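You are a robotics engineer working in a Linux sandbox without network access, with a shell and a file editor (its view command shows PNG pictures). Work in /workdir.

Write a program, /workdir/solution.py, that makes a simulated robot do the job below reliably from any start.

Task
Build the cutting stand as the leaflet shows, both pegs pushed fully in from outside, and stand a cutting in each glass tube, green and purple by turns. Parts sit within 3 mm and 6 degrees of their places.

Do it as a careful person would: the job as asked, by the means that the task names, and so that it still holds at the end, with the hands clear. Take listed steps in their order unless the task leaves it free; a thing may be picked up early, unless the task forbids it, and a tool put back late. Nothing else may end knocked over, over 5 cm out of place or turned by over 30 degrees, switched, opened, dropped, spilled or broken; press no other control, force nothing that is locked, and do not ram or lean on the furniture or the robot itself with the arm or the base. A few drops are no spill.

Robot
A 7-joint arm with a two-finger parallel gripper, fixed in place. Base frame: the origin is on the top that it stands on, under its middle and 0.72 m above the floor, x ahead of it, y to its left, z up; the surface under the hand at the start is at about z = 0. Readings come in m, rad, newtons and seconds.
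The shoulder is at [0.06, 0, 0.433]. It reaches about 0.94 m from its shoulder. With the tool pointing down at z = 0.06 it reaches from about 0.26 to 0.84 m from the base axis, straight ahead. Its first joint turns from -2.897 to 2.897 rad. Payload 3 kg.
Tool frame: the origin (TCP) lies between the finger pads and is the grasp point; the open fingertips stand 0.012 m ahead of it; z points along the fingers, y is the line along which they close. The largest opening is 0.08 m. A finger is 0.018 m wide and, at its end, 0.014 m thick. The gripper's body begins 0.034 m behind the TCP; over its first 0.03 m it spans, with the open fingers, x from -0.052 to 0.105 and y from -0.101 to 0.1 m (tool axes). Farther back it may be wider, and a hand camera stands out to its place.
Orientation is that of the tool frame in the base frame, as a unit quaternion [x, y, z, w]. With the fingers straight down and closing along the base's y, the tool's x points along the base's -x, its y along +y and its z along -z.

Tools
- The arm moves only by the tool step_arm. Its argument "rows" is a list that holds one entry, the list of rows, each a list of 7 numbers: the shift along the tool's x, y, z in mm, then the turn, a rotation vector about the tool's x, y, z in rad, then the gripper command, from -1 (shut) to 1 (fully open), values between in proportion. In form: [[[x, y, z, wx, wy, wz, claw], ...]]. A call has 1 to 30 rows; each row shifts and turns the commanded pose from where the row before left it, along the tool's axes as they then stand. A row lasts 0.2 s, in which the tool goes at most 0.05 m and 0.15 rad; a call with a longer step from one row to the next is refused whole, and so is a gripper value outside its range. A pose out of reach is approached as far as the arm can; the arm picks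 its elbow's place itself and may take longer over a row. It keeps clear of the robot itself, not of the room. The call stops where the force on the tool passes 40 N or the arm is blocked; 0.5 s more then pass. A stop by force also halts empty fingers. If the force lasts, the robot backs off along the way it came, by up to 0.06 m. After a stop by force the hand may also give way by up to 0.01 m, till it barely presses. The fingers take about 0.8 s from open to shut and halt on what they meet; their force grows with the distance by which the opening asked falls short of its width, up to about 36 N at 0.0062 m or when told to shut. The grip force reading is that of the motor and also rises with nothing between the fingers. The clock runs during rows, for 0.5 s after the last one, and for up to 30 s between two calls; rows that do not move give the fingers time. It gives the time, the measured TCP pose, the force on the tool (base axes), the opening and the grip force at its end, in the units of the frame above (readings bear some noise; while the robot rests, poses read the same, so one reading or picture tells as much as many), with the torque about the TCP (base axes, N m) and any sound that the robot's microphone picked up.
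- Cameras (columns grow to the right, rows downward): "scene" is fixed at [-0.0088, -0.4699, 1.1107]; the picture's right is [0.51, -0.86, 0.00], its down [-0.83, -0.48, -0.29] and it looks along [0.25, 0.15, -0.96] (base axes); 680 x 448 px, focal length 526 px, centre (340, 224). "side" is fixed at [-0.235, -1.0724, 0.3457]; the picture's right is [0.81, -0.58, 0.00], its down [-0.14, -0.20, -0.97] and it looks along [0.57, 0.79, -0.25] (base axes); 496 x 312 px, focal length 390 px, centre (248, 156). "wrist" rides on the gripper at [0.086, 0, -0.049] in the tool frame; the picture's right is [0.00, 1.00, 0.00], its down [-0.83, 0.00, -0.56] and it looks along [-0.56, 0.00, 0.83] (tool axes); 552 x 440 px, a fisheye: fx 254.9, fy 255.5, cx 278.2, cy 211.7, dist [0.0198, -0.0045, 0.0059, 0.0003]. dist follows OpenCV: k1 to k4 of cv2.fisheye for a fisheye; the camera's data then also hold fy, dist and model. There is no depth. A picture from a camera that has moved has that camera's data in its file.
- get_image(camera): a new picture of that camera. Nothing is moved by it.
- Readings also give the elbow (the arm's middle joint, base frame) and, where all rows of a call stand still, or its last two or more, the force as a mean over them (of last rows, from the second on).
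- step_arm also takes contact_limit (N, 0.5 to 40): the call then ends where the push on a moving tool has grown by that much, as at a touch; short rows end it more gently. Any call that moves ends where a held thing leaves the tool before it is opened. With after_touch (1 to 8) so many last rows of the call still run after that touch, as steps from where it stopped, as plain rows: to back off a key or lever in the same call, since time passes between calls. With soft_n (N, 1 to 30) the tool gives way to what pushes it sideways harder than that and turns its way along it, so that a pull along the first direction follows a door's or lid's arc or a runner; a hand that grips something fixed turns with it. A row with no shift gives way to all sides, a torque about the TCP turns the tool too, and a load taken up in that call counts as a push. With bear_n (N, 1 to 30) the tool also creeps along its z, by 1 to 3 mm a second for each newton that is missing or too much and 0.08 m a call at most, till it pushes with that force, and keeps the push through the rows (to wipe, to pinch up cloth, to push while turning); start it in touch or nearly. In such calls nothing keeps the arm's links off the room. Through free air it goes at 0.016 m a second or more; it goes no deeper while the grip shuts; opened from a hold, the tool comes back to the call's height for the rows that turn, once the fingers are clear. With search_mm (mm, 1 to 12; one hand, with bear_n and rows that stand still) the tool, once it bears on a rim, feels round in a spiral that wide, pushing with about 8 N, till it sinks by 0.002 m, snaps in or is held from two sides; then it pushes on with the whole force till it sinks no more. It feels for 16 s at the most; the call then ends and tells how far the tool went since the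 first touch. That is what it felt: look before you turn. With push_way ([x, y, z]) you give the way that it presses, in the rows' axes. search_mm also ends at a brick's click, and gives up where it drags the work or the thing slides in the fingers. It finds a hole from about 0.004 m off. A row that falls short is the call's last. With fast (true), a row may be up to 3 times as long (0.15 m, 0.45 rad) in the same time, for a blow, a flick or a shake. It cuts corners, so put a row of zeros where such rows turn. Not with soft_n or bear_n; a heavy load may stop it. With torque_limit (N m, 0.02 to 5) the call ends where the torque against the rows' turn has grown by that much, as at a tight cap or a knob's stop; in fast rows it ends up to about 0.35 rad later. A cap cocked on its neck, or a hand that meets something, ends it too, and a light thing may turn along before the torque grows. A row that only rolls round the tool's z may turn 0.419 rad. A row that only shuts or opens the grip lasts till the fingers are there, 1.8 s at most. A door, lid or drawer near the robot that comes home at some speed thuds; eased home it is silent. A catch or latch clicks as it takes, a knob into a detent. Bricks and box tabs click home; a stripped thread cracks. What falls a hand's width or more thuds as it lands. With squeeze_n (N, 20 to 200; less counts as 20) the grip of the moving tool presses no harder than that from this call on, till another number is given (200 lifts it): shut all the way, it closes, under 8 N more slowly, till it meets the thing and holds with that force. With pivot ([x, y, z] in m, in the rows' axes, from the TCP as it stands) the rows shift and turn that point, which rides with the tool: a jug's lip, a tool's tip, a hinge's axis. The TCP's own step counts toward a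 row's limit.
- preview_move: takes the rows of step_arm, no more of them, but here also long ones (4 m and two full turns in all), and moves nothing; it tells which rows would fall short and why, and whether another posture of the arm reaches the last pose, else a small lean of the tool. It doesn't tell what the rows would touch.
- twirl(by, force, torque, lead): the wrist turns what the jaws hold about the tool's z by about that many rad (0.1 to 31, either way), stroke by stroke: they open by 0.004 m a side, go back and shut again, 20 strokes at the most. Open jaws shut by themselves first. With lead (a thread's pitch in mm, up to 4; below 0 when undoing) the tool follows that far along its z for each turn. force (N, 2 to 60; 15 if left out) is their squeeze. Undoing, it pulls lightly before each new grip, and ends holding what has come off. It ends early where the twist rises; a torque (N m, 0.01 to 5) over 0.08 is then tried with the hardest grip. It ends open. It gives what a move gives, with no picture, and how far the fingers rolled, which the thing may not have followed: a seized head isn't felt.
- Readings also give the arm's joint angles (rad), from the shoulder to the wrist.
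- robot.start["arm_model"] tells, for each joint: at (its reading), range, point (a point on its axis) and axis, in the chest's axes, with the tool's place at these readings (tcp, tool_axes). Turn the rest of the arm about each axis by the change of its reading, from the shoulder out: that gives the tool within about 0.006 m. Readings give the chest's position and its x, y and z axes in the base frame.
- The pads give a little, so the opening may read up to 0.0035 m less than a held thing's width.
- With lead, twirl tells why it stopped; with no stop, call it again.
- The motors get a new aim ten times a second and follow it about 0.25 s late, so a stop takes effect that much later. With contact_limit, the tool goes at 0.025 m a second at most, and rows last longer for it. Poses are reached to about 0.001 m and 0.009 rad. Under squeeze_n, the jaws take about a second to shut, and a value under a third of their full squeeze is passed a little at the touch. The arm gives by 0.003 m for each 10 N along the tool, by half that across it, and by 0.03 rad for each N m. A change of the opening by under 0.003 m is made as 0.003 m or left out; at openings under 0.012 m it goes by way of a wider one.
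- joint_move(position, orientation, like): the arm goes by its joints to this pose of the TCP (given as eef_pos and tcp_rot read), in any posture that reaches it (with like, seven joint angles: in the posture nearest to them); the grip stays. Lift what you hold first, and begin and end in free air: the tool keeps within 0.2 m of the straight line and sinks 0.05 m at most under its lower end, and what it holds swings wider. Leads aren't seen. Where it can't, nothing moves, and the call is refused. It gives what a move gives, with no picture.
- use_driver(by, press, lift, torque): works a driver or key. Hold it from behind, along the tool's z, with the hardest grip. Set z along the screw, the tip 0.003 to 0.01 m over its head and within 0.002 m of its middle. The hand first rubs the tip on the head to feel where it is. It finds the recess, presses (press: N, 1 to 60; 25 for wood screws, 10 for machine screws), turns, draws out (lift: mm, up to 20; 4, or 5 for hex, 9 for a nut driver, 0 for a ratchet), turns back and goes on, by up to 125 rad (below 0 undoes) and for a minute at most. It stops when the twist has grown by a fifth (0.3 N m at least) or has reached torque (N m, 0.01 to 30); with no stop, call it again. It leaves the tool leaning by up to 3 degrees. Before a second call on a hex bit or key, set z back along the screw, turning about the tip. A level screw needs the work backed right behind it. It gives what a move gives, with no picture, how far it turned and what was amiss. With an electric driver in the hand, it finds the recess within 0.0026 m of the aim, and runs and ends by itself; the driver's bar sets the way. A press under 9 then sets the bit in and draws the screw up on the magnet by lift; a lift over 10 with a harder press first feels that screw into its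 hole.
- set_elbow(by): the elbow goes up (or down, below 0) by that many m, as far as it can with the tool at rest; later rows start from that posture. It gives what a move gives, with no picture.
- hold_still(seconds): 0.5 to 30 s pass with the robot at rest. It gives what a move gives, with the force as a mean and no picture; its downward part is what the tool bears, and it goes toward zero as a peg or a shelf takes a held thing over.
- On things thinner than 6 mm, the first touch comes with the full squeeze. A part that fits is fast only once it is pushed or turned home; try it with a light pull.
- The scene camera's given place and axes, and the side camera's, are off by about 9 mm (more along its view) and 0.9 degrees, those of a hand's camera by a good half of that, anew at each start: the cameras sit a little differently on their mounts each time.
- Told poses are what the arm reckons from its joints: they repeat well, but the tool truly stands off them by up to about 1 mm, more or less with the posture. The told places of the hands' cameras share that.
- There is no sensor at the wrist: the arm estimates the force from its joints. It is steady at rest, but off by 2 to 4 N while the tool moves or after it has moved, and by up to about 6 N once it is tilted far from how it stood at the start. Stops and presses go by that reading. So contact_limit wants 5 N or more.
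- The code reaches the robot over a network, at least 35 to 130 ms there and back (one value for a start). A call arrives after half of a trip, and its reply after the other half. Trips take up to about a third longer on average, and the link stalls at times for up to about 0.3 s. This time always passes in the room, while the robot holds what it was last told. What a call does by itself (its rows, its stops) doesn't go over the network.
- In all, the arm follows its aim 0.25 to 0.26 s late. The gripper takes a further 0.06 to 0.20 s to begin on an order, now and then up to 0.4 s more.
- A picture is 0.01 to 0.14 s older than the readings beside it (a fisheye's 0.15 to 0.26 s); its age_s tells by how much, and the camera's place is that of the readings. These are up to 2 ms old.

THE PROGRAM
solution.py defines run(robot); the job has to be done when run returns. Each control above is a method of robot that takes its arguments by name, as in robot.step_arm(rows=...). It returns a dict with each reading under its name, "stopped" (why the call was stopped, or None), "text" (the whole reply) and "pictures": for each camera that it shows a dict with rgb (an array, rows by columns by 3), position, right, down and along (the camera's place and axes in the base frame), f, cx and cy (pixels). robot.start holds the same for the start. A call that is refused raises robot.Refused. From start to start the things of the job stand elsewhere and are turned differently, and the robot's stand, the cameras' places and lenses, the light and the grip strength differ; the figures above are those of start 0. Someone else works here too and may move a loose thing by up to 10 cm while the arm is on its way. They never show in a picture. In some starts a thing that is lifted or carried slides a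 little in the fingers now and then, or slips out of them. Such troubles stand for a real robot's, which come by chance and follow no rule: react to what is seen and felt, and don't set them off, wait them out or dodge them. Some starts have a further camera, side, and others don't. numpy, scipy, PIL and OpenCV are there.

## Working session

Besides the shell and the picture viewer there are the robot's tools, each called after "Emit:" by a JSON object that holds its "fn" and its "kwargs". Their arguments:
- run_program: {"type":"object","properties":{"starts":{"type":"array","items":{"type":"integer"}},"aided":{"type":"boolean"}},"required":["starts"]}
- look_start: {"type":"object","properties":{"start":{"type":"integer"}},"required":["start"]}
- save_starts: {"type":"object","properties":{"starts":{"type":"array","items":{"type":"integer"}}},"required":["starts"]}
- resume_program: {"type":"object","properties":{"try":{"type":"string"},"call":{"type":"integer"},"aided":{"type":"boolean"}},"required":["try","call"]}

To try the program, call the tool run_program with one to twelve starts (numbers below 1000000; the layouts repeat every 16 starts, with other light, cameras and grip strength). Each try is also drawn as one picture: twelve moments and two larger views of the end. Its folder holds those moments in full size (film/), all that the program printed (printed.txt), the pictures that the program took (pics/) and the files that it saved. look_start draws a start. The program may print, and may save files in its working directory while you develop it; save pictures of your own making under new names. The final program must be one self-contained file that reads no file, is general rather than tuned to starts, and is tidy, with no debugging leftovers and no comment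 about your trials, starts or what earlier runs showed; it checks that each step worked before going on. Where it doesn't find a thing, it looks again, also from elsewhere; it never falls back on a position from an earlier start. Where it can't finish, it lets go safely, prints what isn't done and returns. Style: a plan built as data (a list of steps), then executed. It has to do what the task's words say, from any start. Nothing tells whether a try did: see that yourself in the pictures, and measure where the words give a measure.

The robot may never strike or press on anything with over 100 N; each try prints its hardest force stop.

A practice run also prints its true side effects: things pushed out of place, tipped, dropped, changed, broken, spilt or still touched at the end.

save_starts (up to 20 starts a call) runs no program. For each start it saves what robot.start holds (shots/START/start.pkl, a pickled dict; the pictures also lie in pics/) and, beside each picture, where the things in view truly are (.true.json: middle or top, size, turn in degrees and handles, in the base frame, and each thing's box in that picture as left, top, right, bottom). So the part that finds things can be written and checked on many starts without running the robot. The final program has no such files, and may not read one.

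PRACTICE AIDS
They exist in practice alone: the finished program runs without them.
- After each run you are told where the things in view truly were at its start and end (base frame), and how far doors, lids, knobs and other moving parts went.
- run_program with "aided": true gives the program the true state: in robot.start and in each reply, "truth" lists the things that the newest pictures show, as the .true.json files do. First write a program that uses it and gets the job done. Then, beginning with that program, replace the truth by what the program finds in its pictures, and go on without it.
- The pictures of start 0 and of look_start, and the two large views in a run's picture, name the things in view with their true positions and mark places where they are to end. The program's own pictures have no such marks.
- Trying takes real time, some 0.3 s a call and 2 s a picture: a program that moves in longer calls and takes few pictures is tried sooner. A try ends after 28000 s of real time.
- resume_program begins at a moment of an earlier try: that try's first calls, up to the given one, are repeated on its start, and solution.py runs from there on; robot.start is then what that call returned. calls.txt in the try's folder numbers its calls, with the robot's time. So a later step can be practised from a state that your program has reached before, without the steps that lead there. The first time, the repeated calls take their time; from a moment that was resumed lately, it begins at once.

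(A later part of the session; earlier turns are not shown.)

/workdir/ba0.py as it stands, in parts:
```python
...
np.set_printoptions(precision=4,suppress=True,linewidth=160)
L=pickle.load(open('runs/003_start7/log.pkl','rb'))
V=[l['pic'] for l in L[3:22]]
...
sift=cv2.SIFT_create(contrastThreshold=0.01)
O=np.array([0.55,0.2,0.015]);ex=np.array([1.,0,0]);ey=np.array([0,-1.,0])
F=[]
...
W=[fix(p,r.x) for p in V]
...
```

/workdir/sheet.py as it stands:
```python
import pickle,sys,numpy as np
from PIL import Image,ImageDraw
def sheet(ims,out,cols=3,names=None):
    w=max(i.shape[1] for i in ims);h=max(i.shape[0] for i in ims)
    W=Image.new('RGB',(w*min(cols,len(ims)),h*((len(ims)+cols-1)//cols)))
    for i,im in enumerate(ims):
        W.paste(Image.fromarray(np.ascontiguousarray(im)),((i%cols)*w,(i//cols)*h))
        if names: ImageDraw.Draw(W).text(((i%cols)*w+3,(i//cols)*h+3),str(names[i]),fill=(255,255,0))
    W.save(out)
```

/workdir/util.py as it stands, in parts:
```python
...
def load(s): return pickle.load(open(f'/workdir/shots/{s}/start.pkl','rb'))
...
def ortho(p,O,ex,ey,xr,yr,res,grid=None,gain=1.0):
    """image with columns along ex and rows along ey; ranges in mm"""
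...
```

Emit:
{"fn": "run_program", "kwargs": {"starts": [0]}}

```text
start 0: the program ran to its end; ended at 146 s after 126 calls; force stops 0; side effects: none; picture: runs/004_start0/film.png
truly, at the start (base frame, m): cutting stand base middle [0.212, -0.216, 0.011], turned -61.0 degrees; stand end middle [0.382, 0.046, 0.067], turned -90.0 degrees; cross peg middle [0.185, 0.048, 0.015], turned 119.0 degrees; stand end middle [0.302, 0.046, 0.067], turned -90.0 degrees; cross peg middle [0.23, 0.048, 0.015], turned 119.0 degrees; lower rail middle [0.298, 0.136, 0.02], turned 0.0 degrees; top rail middle [0.298, 0.223, 0.02], turned 0.0 degrees; glass tube middle [0.215, -0.44, 0.066], turned -90.0 degrees; mint cutting middle [0.332, -0.44, 0.086], turned -90.0 degrees; glass tube middle [0.215, -0.49, 0.066], turned -90.0 degrees; inch plant cutting middle [0.436, -0.568, 0.013], turned -71.0 degrees; glass tube middle [0.215, -0.54, 0.066], turned -90.0 degrees; mint cutting middle [0.332, -0.49, 0.086], turned -90.0 degrees; glass tube middle [0.215, -0.59, 0.066], turned -90.0 degrees; inch plant cutting middle [0.24, -0.696, 0.008], turned 79.0 degrees; glass tube middle [0.215, -0.64, 0.066], turned -90.0 degrees
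truly, at the end (base frame, m): cutting stand base middle [0.212, -0.216, 0.011], turned -61.0 degrees; stand end middle [0.382, 0.046, 0.067], turned -90.0 degrees; cross peg middle [0.185, 0.048, 0.015], turned 119.0 degrees; stand end middle [0.302, 0.046, 0.067], turned -90.0 degrees; cross peg middle [0.23, 0.048, 0.015], turned 119.0 degrees; lower rail middle [0.298, 0.136, 0.02], turned 0.0 degrees; top rail middle [0.298, 0.223, 0.02], turned 0.0 degrees; glass tube middle [0.215, -0.44, 0.066], turned -90.0 degrees; mint cutting middle [0.332, -0.44, 0.086], turned -90.0 degrees; glass tube middle [0.215, -0.49, 0.066], turned -90.0 degrees; inch plant cutting middle [0.436, -0.568, 0.013], turned -71.0 degrees; glass tube middle [0.215, -0.54, 0.066], turned -90.0 degrees; mint cutting middle [0.332, -0.49, 0.086], turned -90.0 degrees; glass tube middle [0.215, -0.59, 0.066], turned -90.0 degrees; inch plant cutting middle [0.24, -0.696, 0.008], turned 79.0 degrees; glass tube middle [0.215, -0.64, 0.066], turned -90.0 degrees
.2367 -0.7133  0.3   ] err mm [ 0.7663  0.3663 -0.2   ] deg [0.026  0.0996 0.2266] F [0.1, -0.6, -1.1] w 0.0799 q [1.281, -0.929, -2.339, 1.246, -0.557, 1.258, -1.873] t 116.9
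jm [ 0.1732 -0.54    0.3   ] err mm [-0.305 -0.4    0.3  ] deg [-0.2271 -0.1833 -0.0315] F [0.9, -2.3, -0.3] dq [-0.1102 -0.0207  0.1101  0.0027 -0.0443 -0.0099  0.0292] t 119.2 None
go [ 0.1732 -0.54    0.222 ] err mm [-0.005   0.2    -0.5715] deg [0.227  0.2865 0.0315] F [-1.4, -1.0, -0.2] w 0.0799 q [1.054, -0.428, -2.477, 2.246, 0.026, 0.527, -1.492] t 120.2
go [ 0.1732 -0.54    0.182 ] err mm [0.095  0.5    0.5285] deg [-0.2427  0.0595  0.082 ] F [0.1, -1.5, 0.3] w 0.0799 q [1.089, -0.524, -2.525, 2.243, -0.042, 0.438, -1.466] t 121.8
go [ 0.1732 -0.54    0.3   ] err mm [ 0.195 -0.1    0.   ] deg [ 0.3407 -0.0697  0.0473] F [-0.5, -1.3, -0.1] w 0.0799 q [0.955, -0.25, -2.365, 2.227, 0.159, 0.707, -1.548] t 124.1
jm [ 0.2505 -0.54    0.3   ] err mm [ 0.4199 -0.1     0.    ] deg [ 0.1109  0.1251 -0.0289] F [0.4, 0.4, -0.3] dq [-0.064  -0.0294  0.0793 -0.0091 -0.0366  0.0304  0.0216] t 126.1 None
go [ 0.2505 -0.54    0.2246] err mm [ 0.2199 -0.2     0.3129] deg [-0.1398 -0.1256 -0.082 ] F [0.4, 0.0, -1.3] w 0.0799 q [1.4, -0.621, -2.435, 1.904, -0.902, 1.227, -0.546] t 127.1
go [ 0.2505 -0.54    0.1846] err mm [-0.5801 -0.4    -0.3871] deg [-0.1687 -0.1256 -0.1929] F [0.1, -0.6, -1.9] w 0.0799 q [1.433, -0.696, -2.484, 1.892, -0.955, 1.183, -0.503] t 128.8
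go [ 0.2505 -0.54    0.3   ] err mm [0.3199 0.1    0.6   ] deg [ 0.2506 -0.0147  0.0531] F [0.8, 1.8, -1.8] w 0.0799 q [1.325, -0.501, -2.334, 1.892, -0.81, 1.33, -0.641] t 131.1
jm [ 0.215  -0.5148  0.3   ] err mm [ 0.2    -0.3893  0.2   ] deg [ 0.21   -0.2468 -0.0686] F [0.4, -1.0, -3.1] dq [ 0.0061  0.0108 -0.0063 -0.0001  0.0194 -0.0061 -0.0101] t 133.8 None
go [ 0.215  -0.5148  0.2278] err mm [ 0.      0.1107 -0.8318] deg [-0.0368  0.3238 -0.0164] F [0.8, -0.2, -1.6] w 0.0799 q [0.768, -0.592, -2.072, 2.267, -0.937, 0.681, 0.941] t 134.8
go [ 0.215  -0.5148  0.1878] err mm [-1.      0.0107  0.5682] deg [-0.0368  0.3238 -0.0164] F [0.4, 0.4, -1.6] w 0.0799 q [0.855, -0.661, -2.187, 2.244, -1.044, 0.637, 1.009] t 136.4
go [ 0.215  -0.5148  0.3   ] err mm [-0.5     0.4107 -0.5   ] deg [-0.1177 -0.2428  0.0123] F [-0.2, -0.8, -0.8] w 0.0799 q [0.555, -0.483, -1.815, 2.279, -0.742, 0.771, 0.81] t 138.7
grip 1 0.0799 0.1 [-0.3, -0.7, -0.6] None
grip 0 0.0399 0.0 [-0.3, -0.8, -0.6] None
grip -0.7 0.0119 0.1 [-0.3, -0.7, -0.6] None
```

```bash
cd /workdir; d=$(ls -d runs/*|tail -1); grep -v '^go\|^jm' $d/printed.txt | cut -c1-400
```

```text
still err [-0.4  0.2  0. ] [ 4. -0.  0.] [0.3, -1.5, -0.5] [0.19, -0.283, -1.183, 2.754, -0.504, 0.559, -0.541] 3.9 None
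still5 err [-0.4  0.2  0.1] [ 4. -0.  0.] [0.2, -1.5, -0.5] [0.19, -0.283, -1.183, 2.754, -0.504, 0.559, -0.541] 5.5 None
x+.2 err [-0.2  0.2  0. ] [ 4. -0.  0.] [0.3, -1.5, -0.5] [0.19, -0.283, -1.183, 2.752, -0.504, 0.559, -0.541] 6.2 None
x+.2 err [-0.   0.2  0.1] [ 4. -0.  0.] [0.3, -1.6, -0.6] [0.19, -0.283, -1.183, 2.752, -0.504, 0.559, -0.541] 7.0 None
x+.2 err [0.2 0.2 0.1] [ 4. -0.  0.] [0.3, -1.4, -0.5] [0.19, -0.283, -1.183, 2.752, -0.504, 0.559, -0.541] 7.8 None
x+.2 err [0.4 0.2 0.1] [ 4. -0.  0.] [0.2, -1.4, -0.4] [0.19, -0.283, -1.183, 2.752, -0.504, 0.559, -0.541] 8.6 None
x+.2 err [0.6 0.2 0. ] [ 4. -0.  0.] [0.3, -1.5, -0.5] [0.19, -0.283, -1.183, 2.754, -0.504, 0.559, -0.541] 9.3 None
x+.2 err [-0.3 -0.4  0.2] [ 4. -0.  0.] [0.1, -1.5, -0.5] [0.188, -0.283, -1.183, 2.754, -0.504, 0.559, -0.543] 10.1 None
x-.2 err [-0.4 -0.3  0.2] [ 4. -0.  0.] [0.2, -1.5, -0.6] [0.188, -0.283, -1.183, 2.754, -0.504, 0.559, -0.543] 10.9 None
x-.2 err [-0.6 -0.3  0.2] [ 4. -0.  0.] [0.1, -1.7, -0.6] [0.188, -0.283, -1.183, 2.754, -0.504, 0.559, -0.543] 11.6 None
x-.2 err [-0.5  0.   0.1] [ 4. -0.  0.] [-0.4, -1.2, -1.0] [0.188, -0.283, -1.183, 2.754, -0.504, 0.557, -0.541] 12.4 None
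x-.2 err [-0.6  0.   0.1] [ 4. -0.  0.] [-0.5, -1.1, -1.0] [0.188, -0.283, -1.183, 2.754, -0.504, 0.557, -0.541] 13.2 None
x-.2 err [-0.8  0.   0.1] [ 4. -0.  0.] [-0.5, -1.2, -0.9] [0.188, -0.283, -1.183, 2.754, -0.504, 0.557, -0.541] 13.9 None
x-.2 err [-0.1  0.4 -0.1] [ 4. -0.  0.] [-0.6, -0.6, -1.2] [0.192, -0.281, -1.183, 2.754, -0.503, 0.557, -0.541] 14.7 None
y+.3 err [-0.2  0.1 -0.1] [ 4. -0.  0.] [-0.7, -0.6, -1.3] [0.192, -0.281, -1.183, 2.754, -0.503, 0.557, -0.541] 15.5 None
y+.3 err [-0.2 -0.2 -0.1] [ 4. -0.  0.] [-0.6, -0.7, -1.2] [0.192, -0.281, -1.183, 2.754, -0.503, 0.557, -0.541] 16.2 None
y+.3 err [-0.2 -0.5 -0.1] [ 4. -0.  0.] [-0.5, -0.6, -1.3] [0.192, -0.281, -1.183, 2.754, -0.503, 0.557, -0.541] 17.0 None
y+.3 err [-0.2 -0.8 -0.1] [ 4. -0.  0.] [-0.7, -0.6, -1.3] [0.192, -0.281, -1.183, 2.754, -0.503, 0.557, -0.541] 17.8 None
rz+2 err [-0.2 -0.8 -0.1] [ 4.    -0.004  2.   ] [-0.6, -0.6, -1.3] [0.192, -0.281, -1.183, 2.754, -0.503, 0.557, -0.541] 18.5 None
rz+2 err [-0.2 -0.8 -0.1] [ 4.    -0.008  4.   ] [-0.7, -0.7, -1.2] [0.192, -0.281, -1.183, 2.754, -0.503, 0.557, -0.541] 19.3 None
rz+2 err [-0.7  0.1 -0.3] [ 3.9999 -0.012  -2.    ] [-0.5, -0.7, -1.2] [0.185, -0.283, -1.176, 2.756, -0.504, 0.557, -0.529] 20.1 None
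rz+2 err [-0.7 -0.  -0.2] [ 3.9999 -0.016   0.    ] [-0.5, -0.7, -1.1] [0.185, -0.283, -1.176, 2.756, -0.504, 0.557, -0.529] 20.9 None
ry+2 err [-0.7 -0.  -0.2] [ 3.9839 -2.0159 -0.004 ] [-0.5, -0.8, -1.2] [0.185, -0.283, -1.176, 2.756, -0.504, 0.557, -0.529] 21.6 None
ry+2 err [-0.7 -0.  -0.3] [ 3.9679 -4.0159 -0.008 ] [-0.5, -0.8, -1.2] [0.185, -0.283, -1.176, 2.756, -0.504, 0.557, -0.529] 22.4 None
ry+2 err [-0.6  0.1 -0.3] [-2.0239  0.0081  0.0061] [-1.1, -0.1, -1.3] [0.182, -0.278, -1.169, 2.756, -0.51, 0.56, -0.522] 23.1 None
ry+2 err [-0.6  0.1 -0.3] [-2.0399 -1.9919  0.0081] [-1.1, -0.1, -1.2] [0.183, -0.278, -1.169, 2.756, -0.51, 0.56, -0.522] 23.9 None
down90 err [-0.48   -0.3058 -0.4029] [ 1.9519 -4.0078 -0.0079] [-0.2, -0.1, -0.7] [0.024, 0.298, -0.752, 2.707, 0.75, 0.295, -1.428] 25.4 None
still err [-0.08   -0.0058  0.0971] [ 1.9519 -4.0078 -0.0079] [0.2, -0.2, -0.8] [0.028, 0.297, -0.756, 2.709, 0.749, 0.295, -1.424] 26.2 None
still5 err [-0.08   -0.0058  0.0971] [ 1.9519 -4.0078 -0.0079] [0.1, -0.2, -0.9] [0.028, 0.297, -0.756, 2.709, 0.747, 0.295, -1.424] 27.8 None
still5 err [-0.08   -0.0058  0.0971] [ 1.9519 -4.0078 -0.0079] [0.1, -0.2, -0.8] [0.028, 0.297, -0.756, 2.709, 0.747, 0.295, -1.424] 29.4 None
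down6 err [-0.232  -0.1061  0.2969] [ 1.9519 -4.0078 -0.0079] [0.2, -0.5, -1.1] [-0.007, 0.316, -0.714, 2.7, 0.789, 0.286, -1.456] 30.5 None
down6 err [-0.184   0.0935  0.2967] [ 1.9519 -4.0078 -0.0079] [0.9, -0.5, -1.1] [-0.038, 0.337, -0.672, 2.69, 0.831, 0.278, -1.487] 31.7 None
down6 err [ 0.364  -0.0069 -0.1035] [ 1.9519 -4.0078 -0.0079] [1.0, -0.8, -0.7] [-0.073, 0.358, -0.63, 2.677, 0.874, 0.269, -1.52] 32.9 None
down6 err [-0.288   0.3927 -0.0036] [ 1.9519 -4.0078 -0.0079] [1.1, -1.1, -1.1] [-0.101, 0.377, -0.595, 2.669, 0.911, 0.26, -1.55] 34.0 None
up90 err [-0.408  -0.0015 -0.0008] [ 1.9519 -2.0078 -2.0078] [0.7, 0.0, -1.2] [0.337, -0.152, -1.306, 2.768, -0.358, 0.445, -0.63] 35.6 None
still err [-0.208   0.0985 -0.0008] [ 3.9519 -2.0158 -2.0158] [0.8, 0.0, -1.2] [0.339, -0.152, -1.307, 2.768, -0.354, 0.445, -0.635] 36.4 None
still5 err [-0.208   0.0985 -0.0008] [ 3.9519 -2.0158 -2.0158] [0.8, 0.0, -1.2] [0.339, -0.152, -1.307, 2.768, -0.354, 0.445, -0.635] 37.9 None
y90 err [-0.328  -0.0987 -0.1008] [-0.048  -1.9998 -1.9998] [-0.7, -0.4, -1.3] [0.08, -0.323, -0.97, 2.946, -0.634, 0.468, -0.274] 39.1 None
still err [-0.128  -0.3987  0.0992] [ 3.9599 -2.0159 -0.0159] [-0.6, -0.4, -1.2] [0.086, -0.323, -0.974, 2.944, -0.628, 0.469, -0.281] 39.9 None
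still5 err [-0.128  -0.3987 -0.0008] [ 3.9519 -2.0158 -2.0158] [-0.6, -0.4, -1.1] [0.086, -0.323, -0.974, 2.944, -0.628, 0.469, -0.281] 41.4 None
time_s: 45.0
eef_pos: [0.3004, -0.2092, 0.226]
tcp_rot: [0.005, 1.0, 0.002, -0.003]
force: [-0.8, -0.4, -1.1]
mean force: [-0.66, -0.36, -1.14]
ft_torque: [-0.05, 0.13, -0.09]
width: 0.0799
grasp_force: 0.1
joint angles: [0.086, -0.323, -0.974, 2.944, -0.628, 0.469, -0.281]
elbow: [0.0099, -0.0731, 0.747]
chest position: [0.0001, 0.0001, 0.4328]
chest axes: [[1.0, 0.0, 0.0], [0.0, 1.0, 0.0], [0.0, 0.0, 1.0]]
would fall short: row 1 (row 1: joint 4 at its end (1 is at the shoulder); short by 0.211 m and 0.0 rad; another posture of the arm reaches the last pose)
{'stopped': None, 'text': 'every row is in reach', 'every row is in reach': '', 'pictures': {}}
grip 1 0.0799 0.1 [-0.3, -0.7, -0.6] None
grip 0 0.0399 0.0 [-0.3, -0.8, -0.6] None
grip -0.7 0.0119 0.1 [-0.3, -0.7, -0.6] None
```

```bash
cd /workdir; python3 -c "
from sheet import *
import cv2
L=pickle.load(open('runs/004_start0/log.pkl','rb'))
print([(i,l['name']) for i,l in enumerate(L)])
sheet([cv2.resize(l['pic']['rgb'][::-1,::-1][60:380,116:436],None,fx=1.3,fy=1.3,interpolation=cv2.INTER_CUBIC) for l in L[:12]],'v/b.png',4,range(12))
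print(Image.open('runs/004_start0/film.png').size)
"
```

```text
[(0, 'stand_90_25'), (1, 'stand_135_40'), (2, 'stand_90_80'), (3, 'stand2_180_30'), (4, 'stand2_270_25'), (5, 'stand2_180_80'), (6, 'lie_270_60'), (7, 'lie_180_70'), (8, 'lie_225_50'), (9, 'tubes_180_40'), (10, 'tubes_180_85'), (11, 'tubes_90_50'), (12, 'fing1'), (13, 'fing0'), (14, 'fing-0.7')]
(1280, 1000)
```

View /workdir/v/b.png

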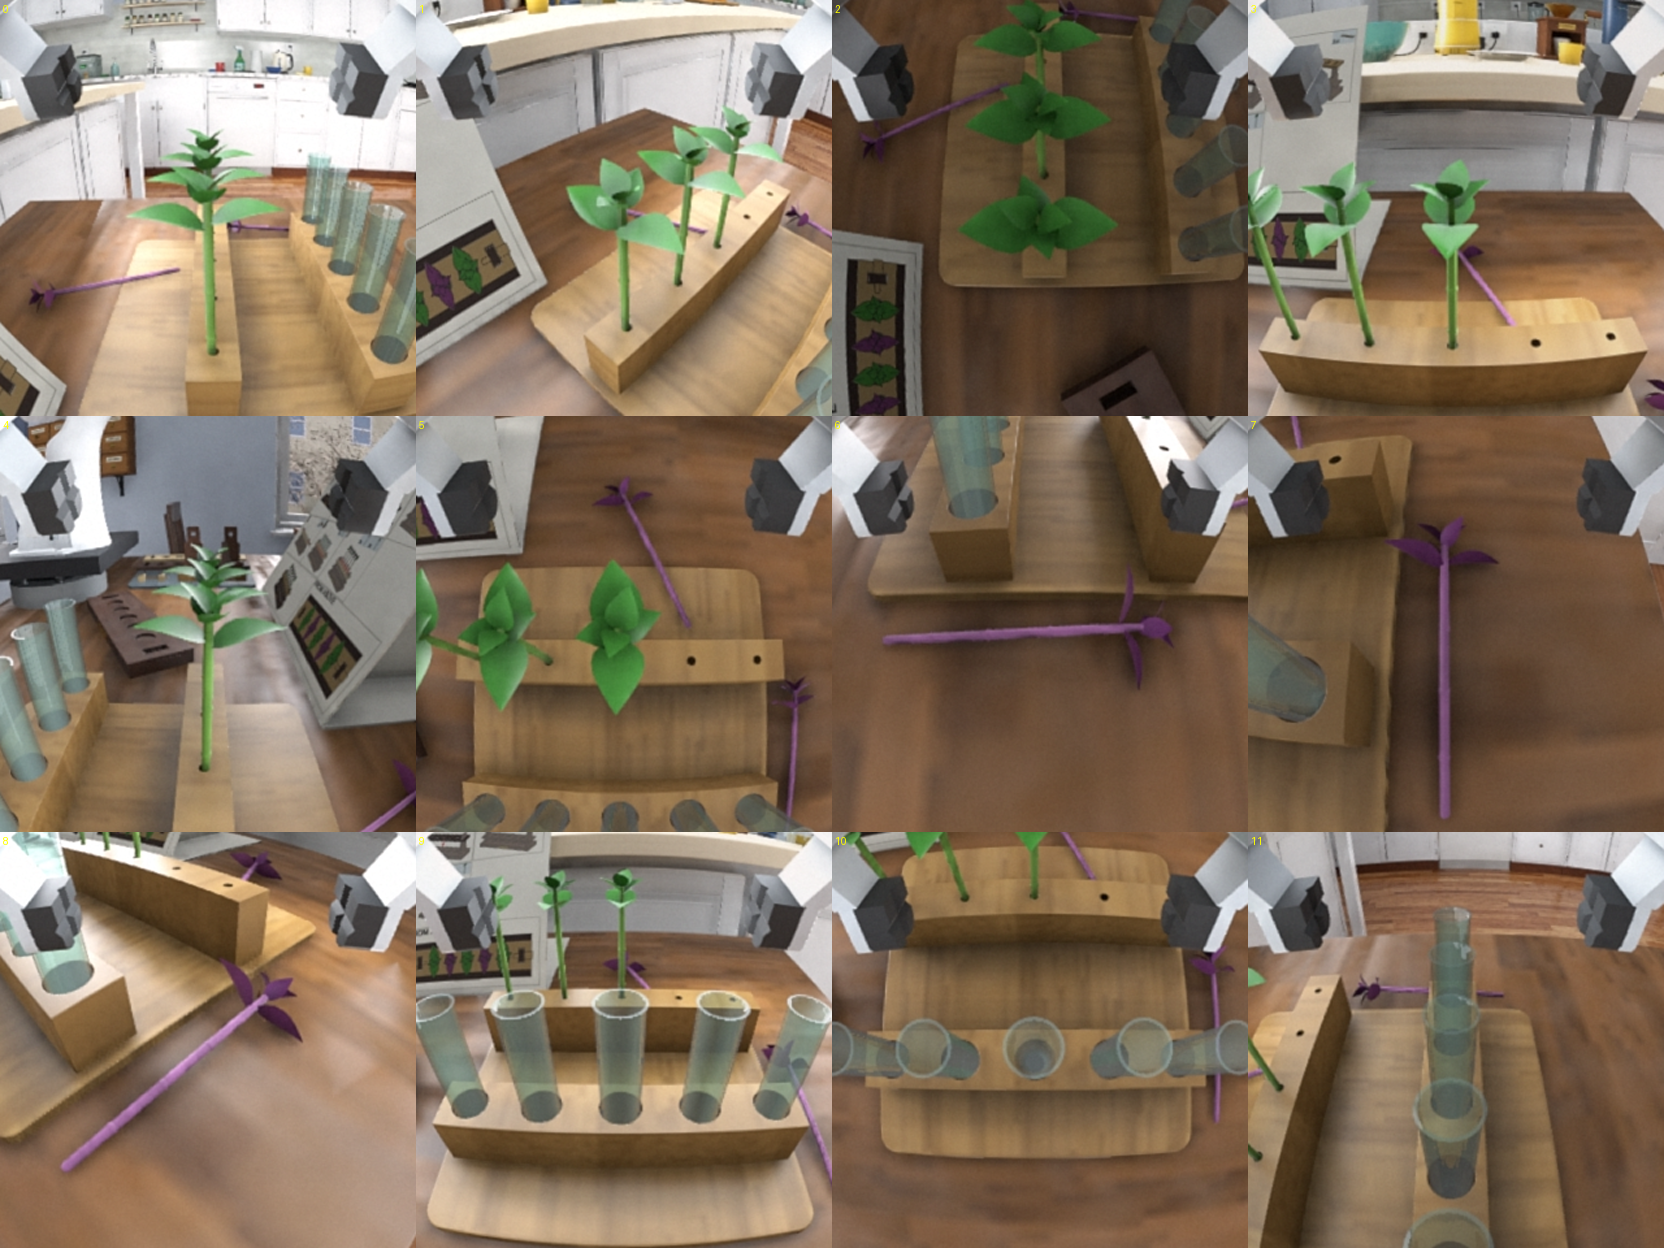

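View /workdir/runs/004_start0/film.png

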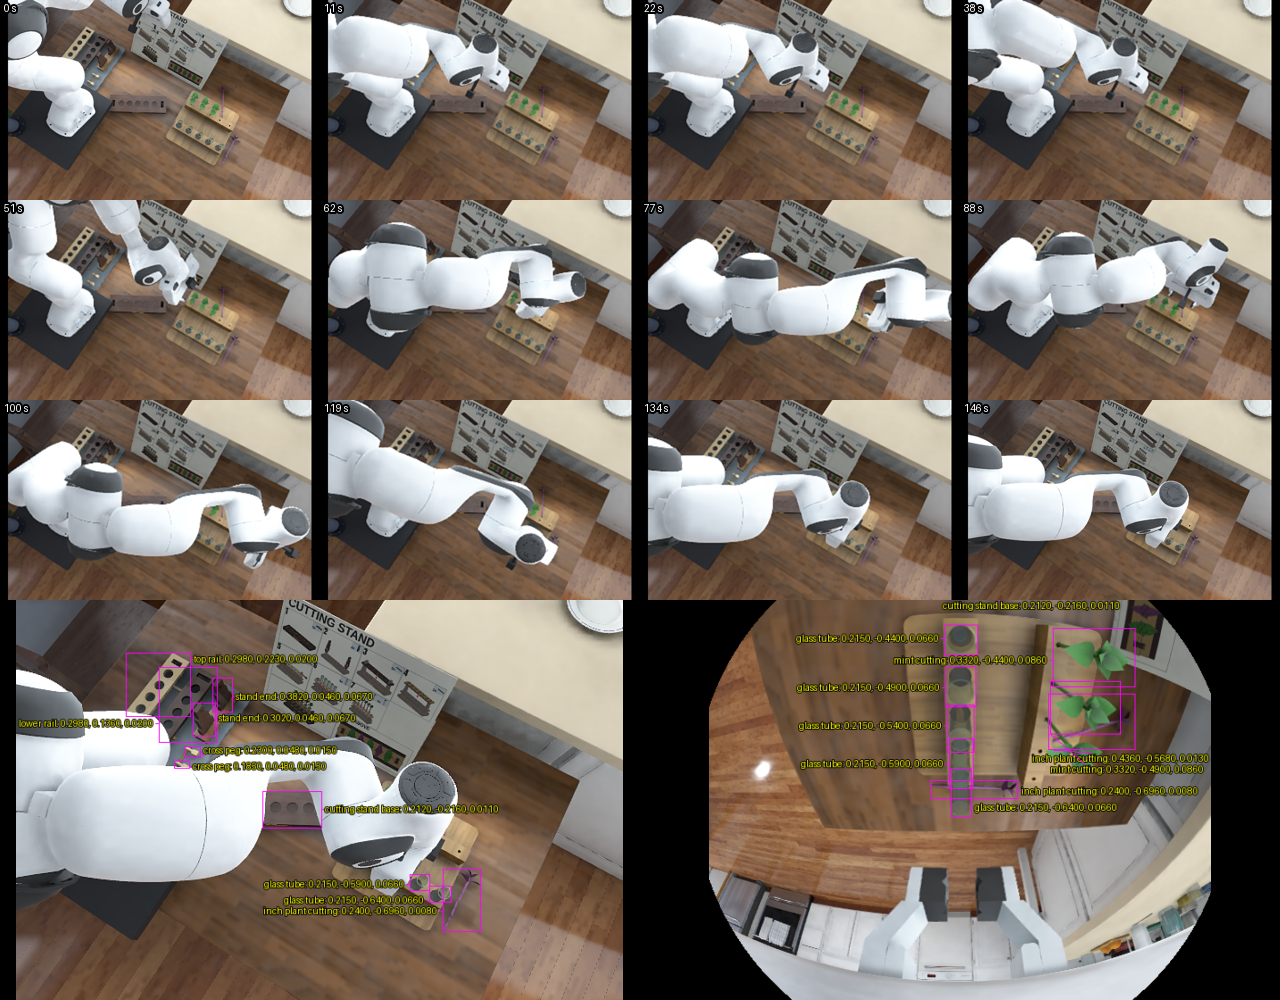

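```bash
cd /workdir; sed -e 's#003_start7#004_start0#; s#L\[3:22\]#L[:12]#; s#0.55,0.2,0.015#0.3,-0.55,0.005#; s#cal7#cal0#' ba0.py | sed -n '1,/^def ax/p' > ba1.py; cat >> ba1.py <<'EOF'
a=ortho(W[0],[0.332,-0.44,0.007],[-1,0,0],[0,0,-1],(-45,45),(-170,10),0.3,10,1.)
b=ortho(W[3],[0.332,-0.54,0.007],[0,-1,0],[0,0,-1],(-45,45),(-170,10),0.3,10,1.)
d=np.array([np.cos(1.1),0,0])
c=ortho(W[6],[0.24,-0.696,0.008],[0,1,0],[-1,0,0],(-45,45),(-90,90),0.3,10,1.3)
e=ortho(W[9],[0.2,-0.54,0.0],[0,-1,0],[0,0,-1],(-140,40),(-140,40),0.3,10,1.)
f=ortho(W[10],[0.215,-0.54,0.008],[0,-1,0],[-1,0,0],(-150,150),(-200,80),0.5,10,1.3)
g=ortho(W[10],[0.215,-0.54,0.046],[0,-1,0],[-1,0,0],(-150,150),(-200,80),0.5,10,1.3)
Image.fromarray(np.hstack([a,b,c,e])).save('v/a.png')
Image.fromarray(np.hstack([f,g])).save('v/b.png')
EOF
python3 ba1.py
```

```text
367
[-0.0007  0.0017  0.0039 -0.0063  0.0095  0.0025] 0.9176974578744297 2.2463343754867067
```

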